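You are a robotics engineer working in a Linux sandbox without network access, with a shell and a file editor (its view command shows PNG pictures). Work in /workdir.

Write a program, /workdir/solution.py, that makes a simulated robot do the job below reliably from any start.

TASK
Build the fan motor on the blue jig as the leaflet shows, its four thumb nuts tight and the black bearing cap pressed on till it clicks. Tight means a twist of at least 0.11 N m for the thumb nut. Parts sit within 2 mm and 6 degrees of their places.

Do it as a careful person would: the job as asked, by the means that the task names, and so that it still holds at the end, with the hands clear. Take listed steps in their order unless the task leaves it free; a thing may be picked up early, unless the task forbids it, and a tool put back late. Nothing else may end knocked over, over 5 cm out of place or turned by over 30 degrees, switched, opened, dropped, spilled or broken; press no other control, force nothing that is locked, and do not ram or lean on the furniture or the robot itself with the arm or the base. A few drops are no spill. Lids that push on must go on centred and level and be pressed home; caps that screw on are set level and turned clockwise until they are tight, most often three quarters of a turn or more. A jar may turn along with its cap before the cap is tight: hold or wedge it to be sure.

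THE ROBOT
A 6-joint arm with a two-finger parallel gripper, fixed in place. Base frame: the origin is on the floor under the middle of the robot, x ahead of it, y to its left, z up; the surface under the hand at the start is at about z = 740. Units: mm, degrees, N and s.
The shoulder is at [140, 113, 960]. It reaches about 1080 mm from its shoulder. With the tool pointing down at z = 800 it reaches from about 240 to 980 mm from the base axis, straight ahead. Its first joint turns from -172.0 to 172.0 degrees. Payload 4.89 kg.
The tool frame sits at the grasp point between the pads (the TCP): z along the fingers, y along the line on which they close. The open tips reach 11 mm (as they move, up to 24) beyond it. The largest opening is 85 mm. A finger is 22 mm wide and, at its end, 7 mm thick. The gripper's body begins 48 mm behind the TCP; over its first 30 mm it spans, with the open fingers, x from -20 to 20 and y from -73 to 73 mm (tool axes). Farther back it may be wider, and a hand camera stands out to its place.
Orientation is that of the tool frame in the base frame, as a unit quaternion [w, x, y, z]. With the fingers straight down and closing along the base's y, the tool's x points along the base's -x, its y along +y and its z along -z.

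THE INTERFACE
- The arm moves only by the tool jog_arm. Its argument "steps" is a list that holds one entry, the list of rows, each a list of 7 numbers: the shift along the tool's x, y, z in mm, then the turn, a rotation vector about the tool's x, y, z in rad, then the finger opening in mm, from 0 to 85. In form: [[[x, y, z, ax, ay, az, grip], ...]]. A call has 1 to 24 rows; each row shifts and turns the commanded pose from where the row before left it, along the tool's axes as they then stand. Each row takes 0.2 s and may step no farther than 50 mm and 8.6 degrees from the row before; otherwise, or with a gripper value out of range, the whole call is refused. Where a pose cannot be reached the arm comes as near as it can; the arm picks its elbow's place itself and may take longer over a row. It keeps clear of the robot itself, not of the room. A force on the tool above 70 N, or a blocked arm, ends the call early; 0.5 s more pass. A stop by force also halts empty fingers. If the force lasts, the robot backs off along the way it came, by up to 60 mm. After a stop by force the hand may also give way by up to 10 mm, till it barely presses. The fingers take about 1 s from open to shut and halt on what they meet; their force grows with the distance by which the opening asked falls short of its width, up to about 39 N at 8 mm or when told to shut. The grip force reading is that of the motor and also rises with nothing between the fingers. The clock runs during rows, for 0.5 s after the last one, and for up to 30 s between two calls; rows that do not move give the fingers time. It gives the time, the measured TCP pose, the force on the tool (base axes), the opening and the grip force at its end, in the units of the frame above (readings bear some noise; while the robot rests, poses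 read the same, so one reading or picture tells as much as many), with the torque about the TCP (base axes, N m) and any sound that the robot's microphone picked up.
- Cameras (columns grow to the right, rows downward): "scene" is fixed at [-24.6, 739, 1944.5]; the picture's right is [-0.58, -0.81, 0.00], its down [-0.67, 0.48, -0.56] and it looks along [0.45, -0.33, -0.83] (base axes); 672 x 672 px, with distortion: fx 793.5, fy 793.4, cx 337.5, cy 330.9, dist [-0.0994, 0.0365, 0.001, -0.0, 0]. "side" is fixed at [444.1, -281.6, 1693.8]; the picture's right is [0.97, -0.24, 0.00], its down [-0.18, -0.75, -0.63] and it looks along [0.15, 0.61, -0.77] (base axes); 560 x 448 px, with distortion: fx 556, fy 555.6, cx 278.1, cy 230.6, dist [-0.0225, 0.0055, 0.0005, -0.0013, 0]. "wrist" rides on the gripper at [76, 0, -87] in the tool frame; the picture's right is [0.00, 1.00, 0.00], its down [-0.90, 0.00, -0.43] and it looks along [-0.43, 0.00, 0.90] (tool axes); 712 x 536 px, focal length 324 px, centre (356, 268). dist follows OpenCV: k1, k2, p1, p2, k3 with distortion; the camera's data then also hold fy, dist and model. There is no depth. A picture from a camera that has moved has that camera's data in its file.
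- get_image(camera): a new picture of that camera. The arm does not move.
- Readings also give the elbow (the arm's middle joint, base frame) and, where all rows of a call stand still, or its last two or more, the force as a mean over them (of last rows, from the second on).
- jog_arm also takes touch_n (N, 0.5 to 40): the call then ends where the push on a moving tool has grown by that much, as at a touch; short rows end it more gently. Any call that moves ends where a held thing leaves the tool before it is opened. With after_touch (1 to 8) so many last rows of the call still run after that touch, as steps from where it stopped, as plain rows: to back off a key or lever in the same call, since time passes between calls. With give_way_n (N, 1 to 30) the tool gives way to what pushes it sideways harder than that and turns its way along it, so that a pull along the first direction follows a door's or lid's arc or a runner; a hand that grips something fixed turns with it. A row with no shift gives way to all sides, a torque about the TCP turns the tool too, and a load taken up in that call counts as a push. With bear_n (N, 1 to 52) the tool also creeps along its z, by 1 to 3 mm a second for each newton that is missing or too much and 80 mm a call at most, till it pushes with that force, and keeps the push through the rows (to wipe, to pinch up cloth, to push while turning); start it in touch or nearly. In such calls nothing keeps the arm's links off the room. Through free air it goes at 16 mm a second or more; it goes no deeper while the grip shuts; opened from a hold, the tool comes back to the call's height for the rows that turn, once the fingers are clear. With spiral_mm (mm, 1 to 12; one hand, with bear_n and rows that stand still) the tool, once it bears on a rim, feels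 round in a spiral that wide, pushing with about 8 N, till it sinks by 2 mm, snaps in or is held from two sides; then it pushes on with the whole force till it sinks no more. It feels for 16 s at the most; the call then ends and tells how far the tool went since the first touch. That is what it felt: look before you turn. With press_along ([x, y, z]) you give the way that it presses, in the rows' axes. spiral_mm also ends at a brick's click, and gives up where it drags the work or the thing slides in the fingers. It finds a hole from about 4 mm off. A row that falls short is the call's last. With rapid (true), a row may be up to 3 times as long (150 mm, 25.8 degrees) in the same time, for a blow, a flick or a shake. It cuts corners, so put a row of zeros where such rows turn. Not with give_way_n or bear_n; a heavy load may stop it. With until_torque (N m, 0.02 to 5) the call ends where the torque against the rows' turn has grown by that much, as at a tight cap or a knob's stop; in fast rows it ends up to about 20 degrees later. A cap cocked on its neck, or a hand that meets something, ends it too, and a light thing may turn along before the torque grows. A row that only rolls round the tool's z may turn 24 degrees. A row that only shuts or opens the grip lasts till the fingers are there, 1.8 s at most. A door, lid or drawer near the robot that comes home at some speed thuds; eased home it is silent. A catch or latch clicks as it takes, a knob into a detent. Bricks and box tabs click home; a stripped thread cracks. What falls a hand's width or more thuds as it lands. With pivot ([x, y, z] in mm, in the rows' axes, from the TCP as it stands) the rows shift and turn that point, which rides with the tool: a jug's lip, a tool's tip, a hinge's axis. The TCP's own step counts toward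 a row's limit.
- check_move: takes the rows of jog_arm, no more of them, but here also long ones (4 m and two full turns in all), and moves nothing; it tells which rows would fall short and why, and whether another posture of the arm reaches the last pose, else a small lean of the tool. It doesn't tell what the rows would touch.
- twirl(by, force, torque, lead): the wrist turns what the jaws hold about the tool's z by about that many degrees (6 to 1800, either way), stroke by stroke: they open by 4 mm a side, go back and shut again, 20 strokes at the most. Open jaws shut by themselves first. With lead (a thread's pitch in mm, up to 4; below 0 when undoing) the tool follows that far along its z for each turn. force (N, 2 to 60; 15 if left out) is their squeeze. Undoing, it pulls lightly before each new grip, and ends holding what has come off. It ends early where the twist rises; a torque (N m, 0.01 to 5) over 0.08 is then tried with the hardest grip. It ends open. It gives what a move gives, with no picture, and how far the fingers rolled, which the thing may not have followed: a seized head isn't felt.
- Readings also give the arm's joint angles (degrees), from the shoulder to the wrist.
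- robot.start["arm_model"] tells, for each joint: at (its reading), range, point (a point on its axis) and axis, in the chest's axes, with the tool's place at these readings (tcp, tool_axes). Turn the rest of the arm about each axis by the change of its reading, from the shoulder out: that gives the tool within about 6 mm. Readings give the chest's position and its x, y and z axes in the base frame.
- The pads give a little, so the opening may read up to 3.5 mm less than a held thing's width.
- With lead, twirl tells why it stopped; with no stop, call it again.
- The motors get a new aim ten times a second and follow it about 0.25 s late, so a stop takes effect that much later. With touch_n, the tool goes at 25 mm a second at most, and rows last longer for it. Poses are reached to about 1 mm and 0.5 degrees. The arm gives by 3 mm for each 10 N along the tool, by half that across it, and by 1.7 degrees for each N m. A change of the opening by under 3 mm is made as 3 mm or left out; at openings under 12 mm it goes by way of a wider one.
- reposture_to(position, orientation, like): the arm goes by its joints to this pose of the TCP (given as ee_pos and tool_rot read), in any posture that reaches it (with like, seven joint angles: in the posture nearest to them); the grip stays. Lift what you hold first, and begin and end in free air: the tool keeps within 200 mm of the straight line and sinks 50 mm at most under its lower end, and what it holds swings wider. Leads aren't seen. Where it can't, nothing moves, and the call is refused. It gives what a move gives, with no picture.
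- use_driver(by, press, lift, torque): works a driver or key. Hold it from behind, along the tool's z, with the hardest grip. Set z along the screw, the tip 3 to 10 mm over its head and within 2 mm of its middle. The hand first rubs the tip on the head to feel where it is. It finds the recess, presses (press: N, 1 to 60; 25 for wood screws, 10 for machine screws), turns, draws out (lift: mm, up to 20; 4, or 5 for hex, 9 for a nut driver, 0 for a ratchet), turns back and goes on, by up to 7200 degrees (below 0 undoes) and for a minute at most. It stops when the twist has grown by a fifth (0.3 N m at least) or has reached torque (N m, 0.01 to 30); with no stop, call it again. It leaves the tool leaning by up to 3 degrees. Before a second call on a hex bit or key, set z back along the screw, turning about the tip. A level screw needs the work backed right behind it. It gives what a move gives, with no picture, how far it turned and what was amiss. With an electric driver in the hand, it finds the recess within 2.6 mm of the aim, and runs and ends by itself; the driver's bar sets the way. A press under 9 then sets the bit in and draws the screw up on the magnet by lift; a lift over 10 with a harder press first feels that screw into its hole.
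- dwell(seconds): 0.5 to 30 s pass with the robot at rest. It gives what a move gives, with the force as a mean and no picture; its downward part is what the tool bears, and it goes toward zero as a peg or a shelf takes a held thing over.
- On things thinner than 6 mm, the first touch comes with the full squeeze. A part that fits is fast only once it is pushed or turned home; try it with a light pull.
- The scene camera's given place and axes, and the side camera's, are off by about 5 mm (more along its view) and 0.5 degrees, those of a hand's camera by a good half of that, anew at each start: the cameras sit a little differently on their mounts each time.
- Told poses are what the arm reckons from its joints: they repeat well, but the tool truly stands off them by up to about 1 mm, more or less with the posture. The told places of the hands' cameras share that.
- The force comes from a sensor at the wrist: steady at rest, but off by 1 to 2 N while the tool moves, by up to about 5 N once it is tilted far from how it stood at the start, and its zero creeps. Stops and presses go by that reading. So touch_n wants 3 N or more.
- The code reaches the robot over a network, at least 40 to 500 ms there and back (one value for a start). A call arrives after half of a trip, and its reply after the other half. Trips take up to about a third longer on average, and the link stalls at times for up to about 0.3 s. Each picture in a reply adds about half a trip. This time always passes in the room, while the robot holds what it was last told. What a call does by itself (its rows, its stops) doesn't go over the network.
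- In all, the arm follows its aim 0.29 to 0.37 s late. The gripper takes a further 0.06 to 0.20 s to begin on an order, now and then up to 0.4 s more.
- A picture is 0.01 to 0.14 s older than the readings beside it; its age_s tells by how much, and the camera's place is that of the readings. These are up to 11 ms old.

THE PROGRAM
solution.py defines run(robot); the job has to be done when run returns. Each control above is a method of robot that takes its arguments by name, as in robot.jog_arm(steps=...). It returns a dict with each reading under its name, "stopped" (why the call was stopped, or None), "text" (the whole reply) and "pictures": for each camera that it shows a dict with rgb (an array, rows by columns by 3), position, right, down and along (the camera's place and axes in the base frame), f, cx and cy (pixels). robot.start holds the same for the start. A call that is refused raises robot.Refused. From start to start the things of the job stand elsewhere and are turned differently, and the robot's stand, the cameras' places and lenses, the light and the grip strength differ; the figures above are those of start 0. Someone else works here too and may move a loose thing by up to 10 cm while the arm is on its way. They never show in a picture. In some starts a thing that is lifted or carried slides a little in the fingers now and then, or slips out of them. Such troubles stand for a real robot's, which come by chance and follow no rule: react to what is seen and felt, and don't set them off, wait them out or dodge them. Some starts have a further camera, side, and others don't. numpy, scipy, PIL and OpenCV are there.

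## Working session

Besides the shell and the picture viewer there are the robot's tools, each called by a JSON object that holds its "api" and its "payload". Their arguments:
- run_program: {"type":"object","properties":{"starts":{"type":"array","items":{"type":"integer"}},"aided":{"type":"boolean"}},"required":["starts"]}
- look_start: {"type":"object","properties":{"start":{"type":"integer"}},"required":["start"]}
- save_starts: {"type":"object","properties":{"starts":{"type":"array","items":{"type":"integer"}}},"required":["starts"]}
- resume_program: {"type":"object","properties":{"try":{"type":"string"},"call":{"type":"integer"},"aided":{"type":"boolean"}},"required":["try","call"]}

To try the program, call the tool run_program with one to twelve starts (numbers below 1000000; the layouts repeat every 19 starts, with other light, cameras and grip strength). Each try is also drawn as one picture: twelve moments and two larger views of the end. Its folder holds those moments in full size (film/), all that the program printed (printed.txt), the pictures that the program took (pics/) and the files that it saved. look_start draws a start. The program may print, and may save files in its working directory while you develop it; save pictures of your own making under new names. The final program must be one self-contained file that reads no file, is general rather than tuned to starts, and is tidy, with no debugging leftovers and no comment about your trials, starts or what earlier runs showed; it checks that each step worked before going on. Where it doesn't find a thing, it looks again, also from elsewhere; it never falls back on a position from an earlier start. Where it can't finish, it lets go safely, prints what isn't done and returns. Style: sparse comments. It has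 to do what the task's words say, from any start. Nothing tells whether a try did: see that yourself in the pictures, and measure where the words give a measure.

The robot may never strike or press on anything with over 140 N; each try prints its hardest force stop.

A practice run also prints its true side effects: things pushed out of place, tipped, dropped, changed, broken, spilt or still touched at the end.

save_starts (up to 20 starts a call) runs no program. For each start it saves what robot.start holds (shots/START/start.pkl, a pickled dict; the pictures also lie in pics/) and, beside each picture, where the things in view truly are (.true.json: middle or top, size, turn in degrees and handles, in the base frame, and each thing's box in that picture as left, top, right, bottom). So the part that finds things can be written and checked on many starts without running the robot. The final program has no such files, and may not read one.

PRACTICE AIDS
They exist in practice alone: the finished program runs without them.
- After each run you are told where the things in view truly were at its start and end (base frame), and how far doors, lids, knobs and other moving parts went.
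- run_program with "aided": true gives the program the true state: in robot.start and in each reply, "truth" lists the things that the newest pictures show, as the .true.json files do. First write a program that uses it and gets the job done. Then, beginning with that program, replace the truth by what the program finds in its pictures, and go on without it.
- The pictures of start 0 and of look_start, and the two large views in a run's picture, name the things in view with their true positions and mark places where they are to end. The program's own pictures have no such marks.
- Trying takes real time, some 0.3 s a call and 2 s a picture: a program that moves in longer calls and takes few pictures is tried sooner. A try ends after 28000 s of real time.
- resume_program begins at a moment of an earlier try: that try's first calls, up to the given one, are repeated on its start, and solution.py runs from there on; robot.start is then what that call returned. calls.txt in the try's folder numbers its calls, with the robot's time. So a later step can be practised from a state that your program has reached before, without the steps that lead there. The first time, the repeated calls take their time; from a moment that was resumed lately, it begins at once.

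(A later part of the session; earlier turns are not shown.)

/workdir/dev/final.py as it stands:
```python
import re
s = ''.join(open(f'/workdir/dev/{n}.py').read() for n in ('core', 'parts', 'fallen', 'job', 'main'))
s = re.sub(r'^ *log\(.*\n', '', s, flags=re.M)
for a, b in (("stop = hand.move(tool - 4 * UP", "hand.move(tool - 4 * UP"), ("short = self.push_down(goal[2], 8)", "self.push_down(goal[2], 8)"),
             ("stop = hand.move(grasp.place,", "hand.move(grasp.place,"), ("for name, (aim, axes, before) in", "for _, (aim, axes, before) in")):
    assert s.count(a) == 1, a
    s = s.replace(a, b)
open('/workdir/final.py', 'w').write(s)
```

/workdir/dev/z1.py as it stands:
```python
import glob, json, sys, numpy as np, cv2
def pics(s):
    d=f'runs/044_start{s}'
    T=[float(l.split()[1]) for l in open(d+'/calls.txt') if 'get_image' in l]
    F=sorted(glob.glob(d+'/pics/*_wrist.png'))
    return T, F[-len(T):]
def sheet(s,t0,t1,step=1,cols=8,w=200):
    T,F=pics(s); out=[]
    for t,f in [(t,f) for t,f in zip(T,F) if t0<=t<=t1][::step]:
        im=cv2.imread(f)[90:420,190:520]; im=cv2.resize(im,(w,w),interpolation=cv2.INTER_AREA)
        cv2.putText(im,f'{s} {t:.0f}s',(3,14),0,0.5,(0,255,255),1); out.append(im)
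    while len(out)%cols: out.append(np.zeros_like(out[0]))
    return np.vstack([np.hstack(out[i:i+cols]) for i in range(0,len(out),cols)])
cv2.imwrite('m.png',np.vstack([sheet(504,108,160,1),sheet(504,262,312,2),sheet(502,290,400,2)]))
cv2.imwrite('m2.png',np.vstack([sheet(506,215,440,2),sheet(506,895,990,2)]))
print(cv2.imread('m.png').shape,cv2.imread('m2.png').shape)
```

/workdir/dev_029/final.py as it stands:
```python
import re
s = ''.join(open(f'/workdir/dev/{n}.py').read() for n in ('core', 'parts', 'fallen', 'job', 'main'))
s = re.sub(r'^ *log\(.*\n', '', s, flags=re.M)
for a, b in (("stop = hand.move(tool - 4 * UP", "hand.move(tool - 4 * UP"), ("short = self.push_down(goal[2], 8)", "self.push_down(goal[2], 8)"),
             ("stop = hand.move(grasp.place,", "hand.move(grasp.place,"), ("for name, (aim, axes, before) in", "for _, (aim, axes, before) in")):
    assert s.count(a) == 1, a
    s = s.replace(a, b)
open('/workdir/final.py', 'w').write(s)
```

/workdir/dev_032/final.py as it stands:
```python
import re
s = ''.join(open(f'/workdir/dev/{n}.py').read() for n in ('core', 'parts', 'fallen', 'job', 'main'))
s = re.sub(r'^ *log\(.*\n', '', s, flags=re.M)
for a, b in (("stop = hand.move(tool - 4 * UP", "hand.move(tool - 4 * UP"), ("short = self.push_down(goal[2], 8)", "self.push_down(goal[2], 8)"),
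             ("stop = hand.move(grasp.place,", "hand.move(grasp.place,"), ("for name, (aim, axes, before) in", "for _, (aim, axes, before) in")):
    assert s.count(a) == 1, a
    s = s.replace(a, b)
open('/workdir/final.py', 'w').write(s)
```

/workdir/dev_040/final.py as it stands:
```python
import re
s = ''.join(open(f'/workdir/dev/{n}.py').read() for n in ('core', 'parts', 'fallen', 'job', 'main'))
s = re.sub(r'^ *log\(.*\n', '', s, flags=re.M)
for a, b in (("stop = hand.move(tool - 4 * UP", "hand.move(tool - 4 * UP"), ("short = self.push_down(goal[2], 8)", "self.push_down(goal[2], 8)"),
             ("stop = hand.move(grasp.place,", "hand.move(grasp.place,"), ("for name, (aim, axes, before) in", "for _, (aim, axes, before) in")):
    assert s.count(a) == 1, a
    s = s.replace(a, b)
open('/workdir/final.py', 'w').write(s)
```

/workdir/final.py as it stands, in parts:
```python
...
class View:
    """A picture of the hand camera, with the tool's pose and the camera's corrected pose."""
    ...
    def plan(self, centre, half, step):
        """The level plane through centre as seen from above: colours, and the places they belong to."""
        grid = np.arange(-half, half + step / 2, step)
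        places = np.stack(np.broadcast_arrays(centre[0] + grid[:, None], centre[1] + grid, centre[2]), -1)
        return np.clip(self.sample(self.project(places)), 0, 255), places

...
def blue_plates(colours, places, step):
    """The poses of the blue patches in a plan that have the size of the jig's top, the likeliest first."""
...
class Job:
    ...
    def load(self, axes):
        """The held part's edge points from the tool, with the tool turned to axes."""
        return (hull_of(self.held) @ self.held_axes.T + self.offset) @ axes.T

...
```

View /workdir/m.png

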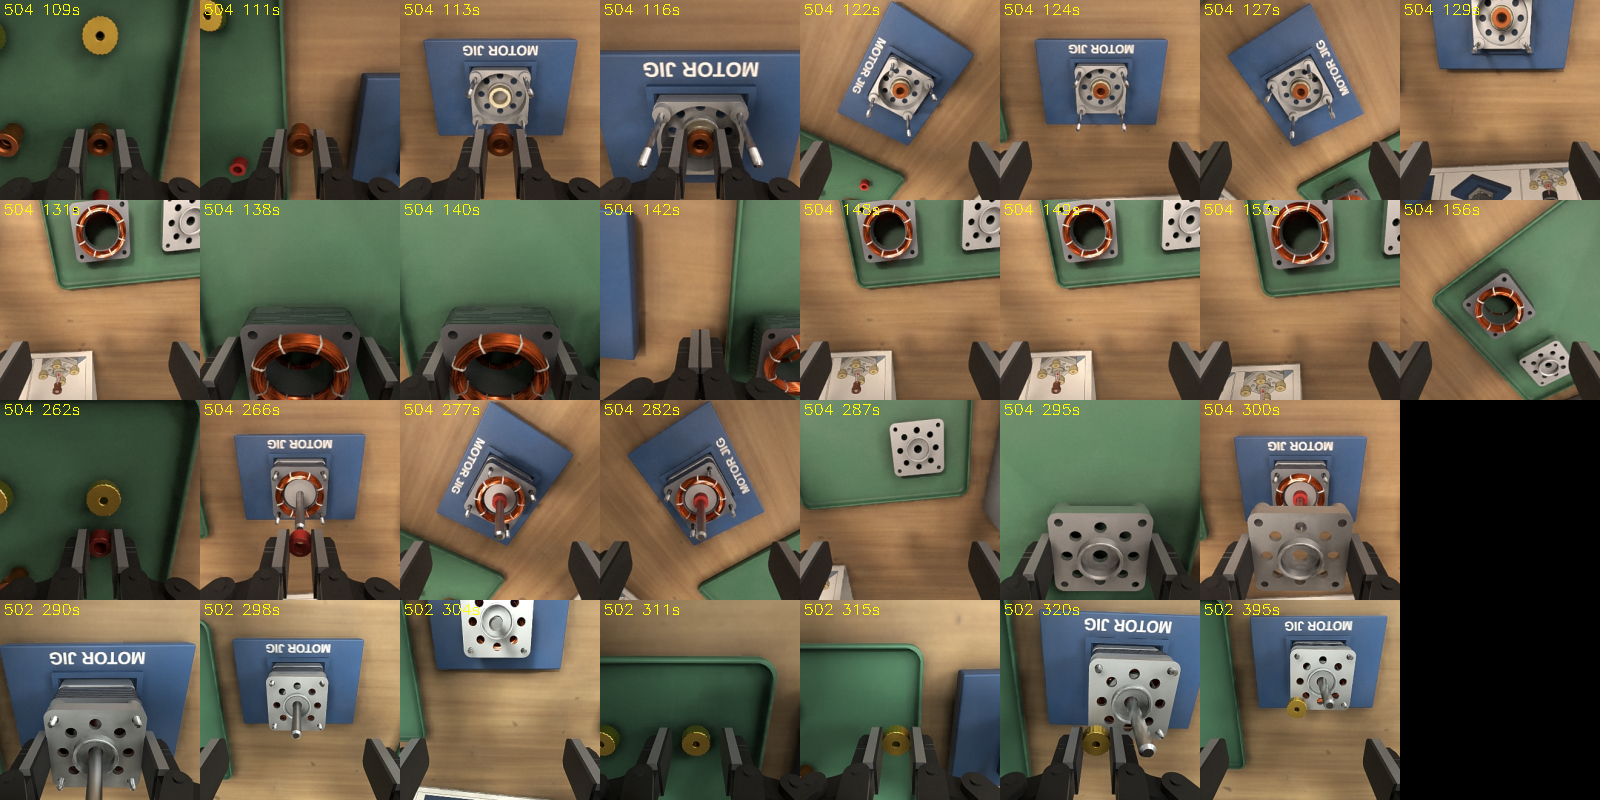

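View /workdir/m2.png

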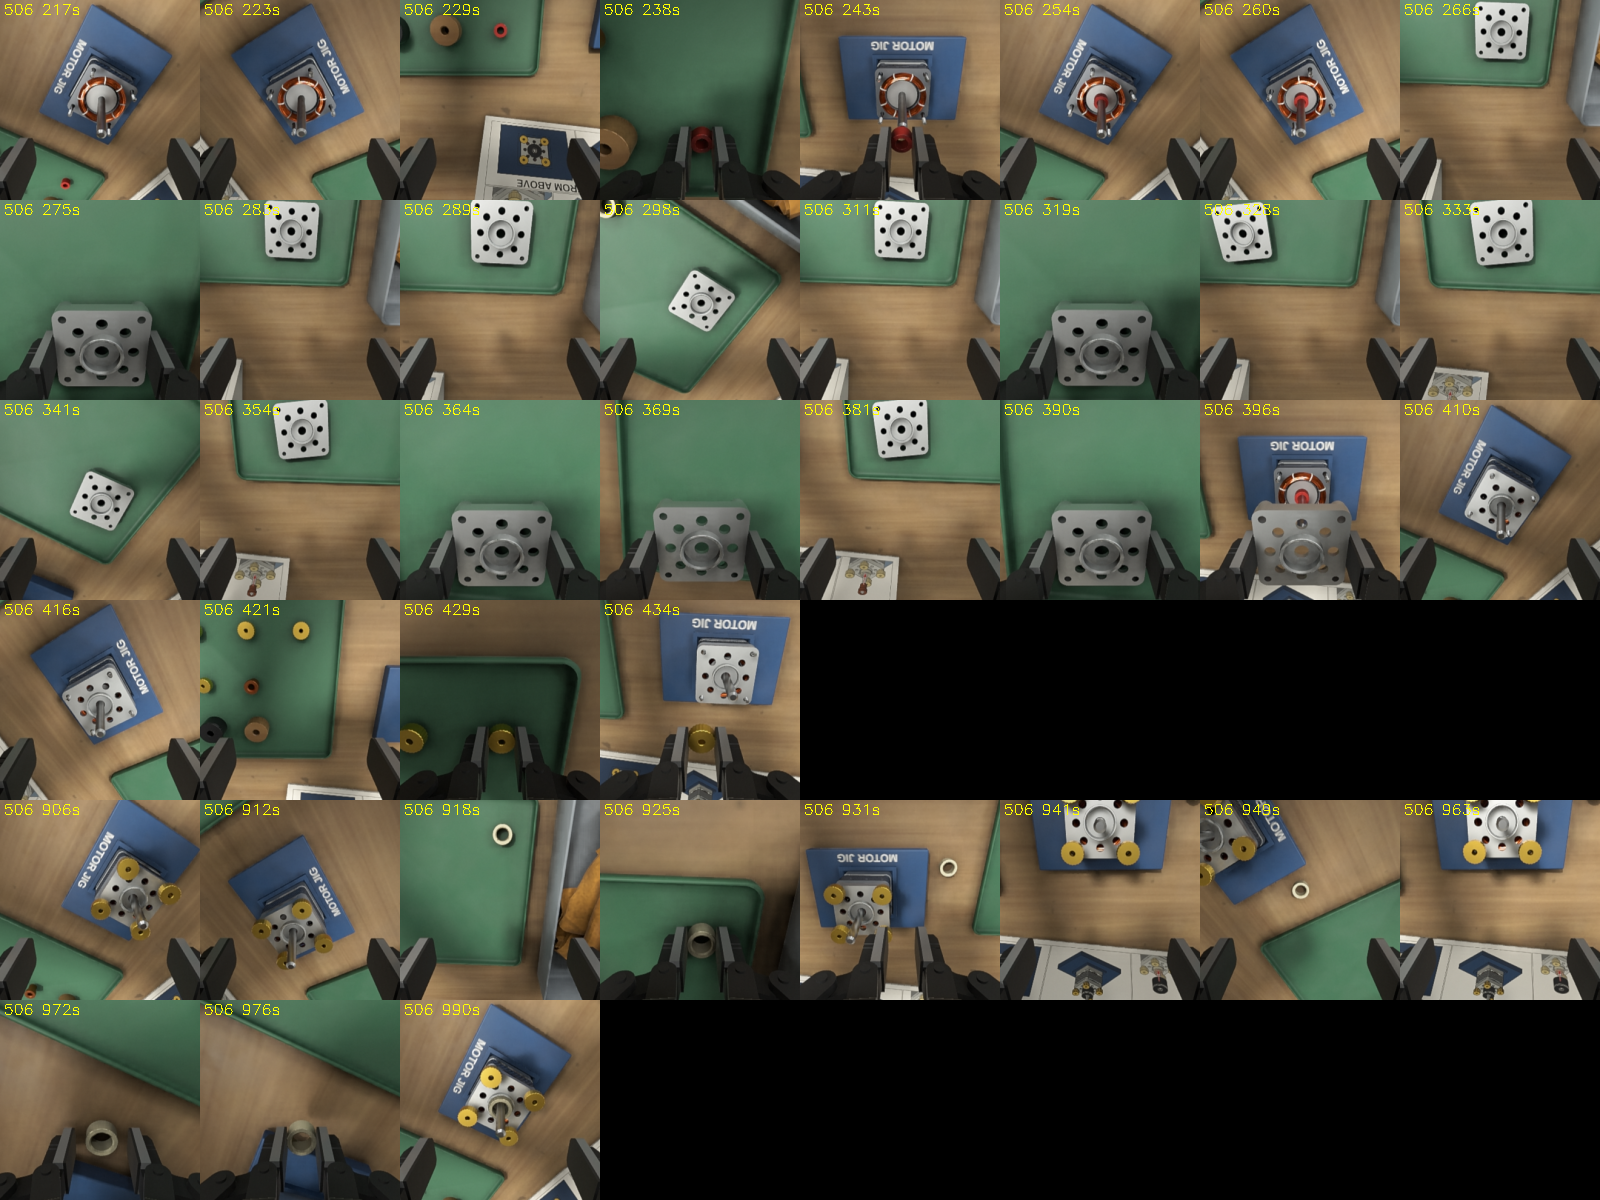

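```bash
cd /workdir && cat > dev/z2.py <<'EOF'
exec(open('dev/z1.py').read().split("cv2.imwrite")[0])
def grid(s, sel, cols=16, w=110):
    T,F=pics(s); out=[]
    for i in sel:
        if i>=len(T): break
        im=cv2.imread(F[i])[90:420,190:520]; im=cv2.resize(im,(w,w),interpolation=cv2.INTER_AREA)
        cv2.putText(im,f'{s} {T[i]:.0f}',(2,11),0,0.4,(0,255,255),1); out.append(im)
    while len(out)%cols: out.append(np.zeros_like(out[0]))
    return np.vstack([np.hstack(out[i:i+cols]) for i in range(0,len(out),cols)])
cv2.imwrite('m.png',np.vstack([grid(502,range(84,151)),grid(509,range(24,56))]))
cv2.imwrite('m2.png',np.vstack([grid(507,range(8,168,2)),grid(508,range(8,168,2))]))
EOF
python3 dev/z2.py
```

```text
(no output)
```

View /workdir/m.png

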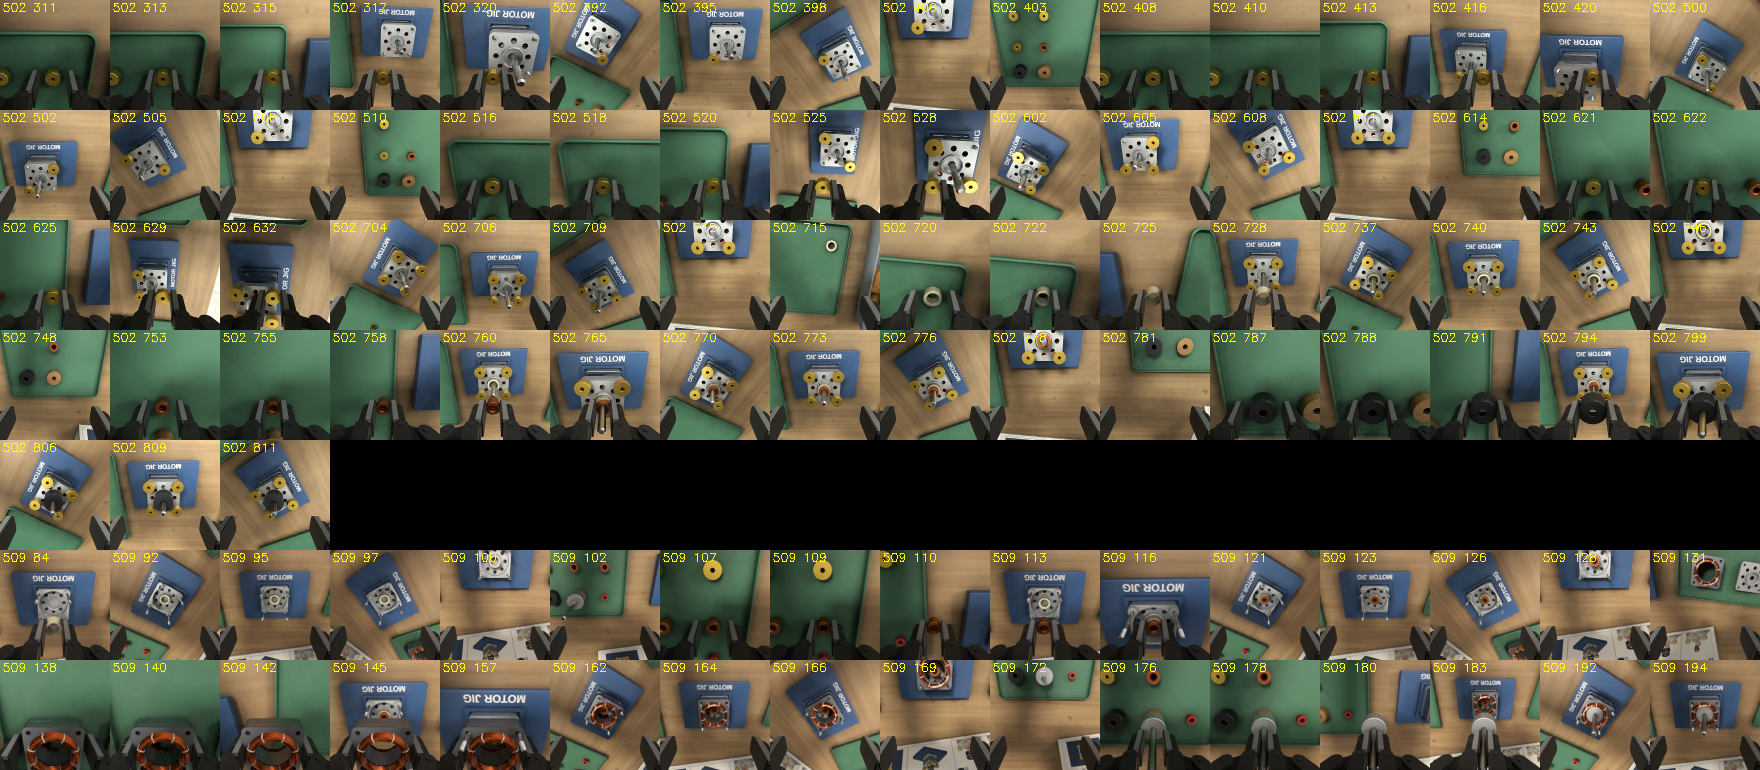

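View /workdir/m2.png

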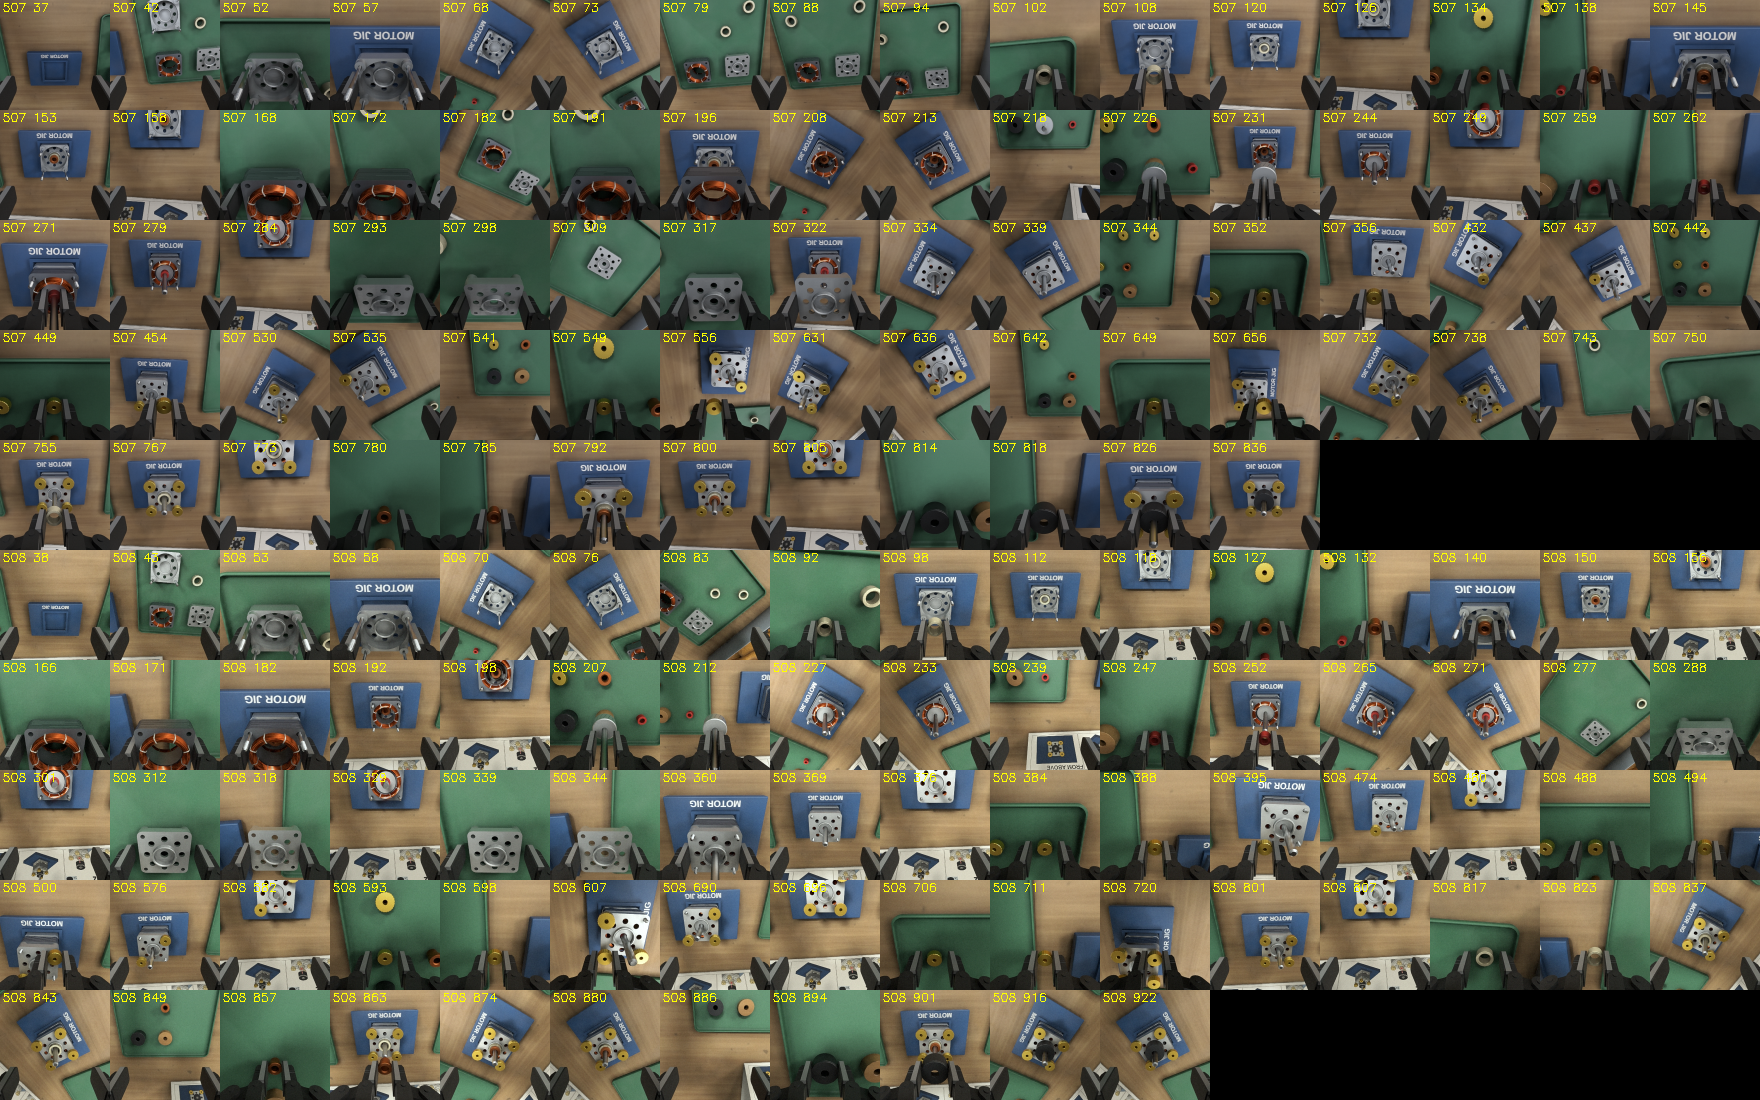

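```bash
cd /workdir && cat > dev/z3.py <<'EOF'
exec(open('dev/z1.py').read().split("cv2.imwrite")[0])
import sys; sys.path.insert(0,'.')
import solution as S
T,F=pics(502)
for t,f in zip(T,F):
    if not 120<t<310: continue
    p=json.load(open(f[:-3]+'json')); p['rgb']=cv2.imread(f)[...,::-1]
    v=S.View(p,85,np.zeros(6),np.zeros(3))
    pl=S.blue_plates(*v.plan(np.array([780,250,758.]),200,1.5),1.5)
    print(round(t), 'tool', v.tool.round().astype(int).tolist(), 'jig', pl[0][:2].round().astype(int).tolist() if pl else '-', end=' | ')
EOF
python3 dev/z3.py; echo; cmp solution.py final.py && grep -c "open(\|truth\|log(" solution.py
```

```text
123 tool [743, 235, 797] jig - | 129 tool [740, 238, 903] jig [740, 234] | 132 tool [739, 235, 903] jig [742, 232] | 134 tool [741, 231, 903] jig [745, 233] | 137 tool [815, 236, 903] jig [743, 232] | 140 tool [836, 455, 903] jig - | 147 tool [833, 453, 767] jig - | 149 tool [833, 453, 767] jig - | 152 tool [790, 350, 798] jig - | 154 tool [743, 234, 858] jig - | 164 tool [743, 234, 796] jig - | 170 tool [741, 237, 902] jig [740, 234] | 172 tool [740, 234, 902] jig [742, 232] | 175 tool [742, 231, 902] jig [744, 233] | 178 tool [816, 235, 902] jig [743, 232] | 180 tool [917, 21, 922] jig - | 185 tool [856, 21, 823] jig - | 187 tool [856, 21, 823] jig - | 190 tool [802, 123, 887] jig [743, 230] | 192 tool [744, 234, 947] jig [743, 232] | 202 tool [741, 238, 903] jig [740, 234] | 204 tool [739, 234, 903] jig [742, 232] | 207 tool [741, 231, 903] jig [745, 234] | 210 tool [815, 236, 903] jig [743, 232] | 212 tool [917, 83, 902] jig - | 218 tool [856, 83, 771] jig - | 219 tool [856, 83, 771] jig - | 222 tool [818, 134, 802] jig - | 224 tool [742, 234, 907] jig [742, 232] | 230 tool [743, 235, 827] jig [741, 232] | 236 tool [741, 237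, 903] jig [740, 234] | 238 tool [740, 235, 903] jig [742, 232] | 241 tool [742, 231, 903] jig [744, 234] | 244 tool [816, 236, 902] jig [743, 232] | 246 tool [797, 517, 902] jig - | 253 tool [839, 548, 768] jig - | 255 tool [839, 548, 768] jig - | 258 tool [787, 523, 799] jig - | 266 tool [814, 236, 903] jig [743, 232] | 268 tool [791, 524, 903] jig - | 275 tool [791, 523, 767] jig - | 277 tool [791, 523, 768] jig - | 280 tool [763, 358, 799] jig - | 283 tool [743, 234, 904] jig - | 290 tool [743, 234, 824] jig - | 296 tool [740, 238, 902] jig - | 298 tool [739, 235, 902] jig [742, 232] | 301 tool [741, 231, 903] jig - | 304 tool [815, 236, 903] jig [743, 232] | 306 tool [785, 83, 903] jig [743, 229] | 
0
```

```bash
cd /workdir && sed -i 's/120<t<310/t<124/' dev/z3.py && python3 dev/z3.py
```

```text
4 tool [861, 262, 948] jig [820, 264] | 6 tool [850, 265, 948] jig [820, 264] | 10 tool [826, 235, 837] jig [742, 236] | 14 tool [776, 292, 827] jig [743, 234] | 16 tool [778, 179, 827] jig [742, 231] | 20 tool [749, 262, 837] jig [746, 234] | 25 tool [822, 19, 938] jig [744, 229] | 31 tool [801, 494, 937] jig [743, 257] | 36 tool [654, 235, 937] jig [740, 232] | 38 tool [815, 236, 903] jig [744, 232] | 41 tool [788, 462, 903] jig [742, 256] | 50 tool [726, 463, 771] jig - | 52 tool [726, 463, 771] jig - | 55 tool [733, 360, 803] jig [740, 237] | 57 tool [743, 235, 805] jig - | 60 tool [743, 235, 785] jig - | 65 tool [741, 238, 902] jig [740, 234] | 68 tool [739, 235, 902] jig [741, 233] | 70 tool [740, 232, 902] jig [744, 233] | 74 tool [815, 236, 902] jig [743, 232] | 76 tool [795, 519, 902] jig - | 82 tool [754, 532, 773] jig - | 83 tool [754, 532, 774] jig - | 86 tool [747, 359, 805] jig - | 89 tool [742, 235, 864] jig [741, 232] | 98 tool [740, 238, 902] jig [740, 234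] | 100 tool [739, 235, 902] jig [742, 232] | 103 tool [741, 231, 903] jig [744, 233] | 106 tool [814, 238, 902] jig [743, 232] | 108 tool [851, 83, 902] jig - | 113 tool [790, 83, 780] jig - | 115 tool [790, 83, 780] jig - | 117 tool [780, 115, 811] jig - | 120 tool [743, 235, 871] jig [742, 232] | 123 tool [743, 235, 797] jig - | 
```

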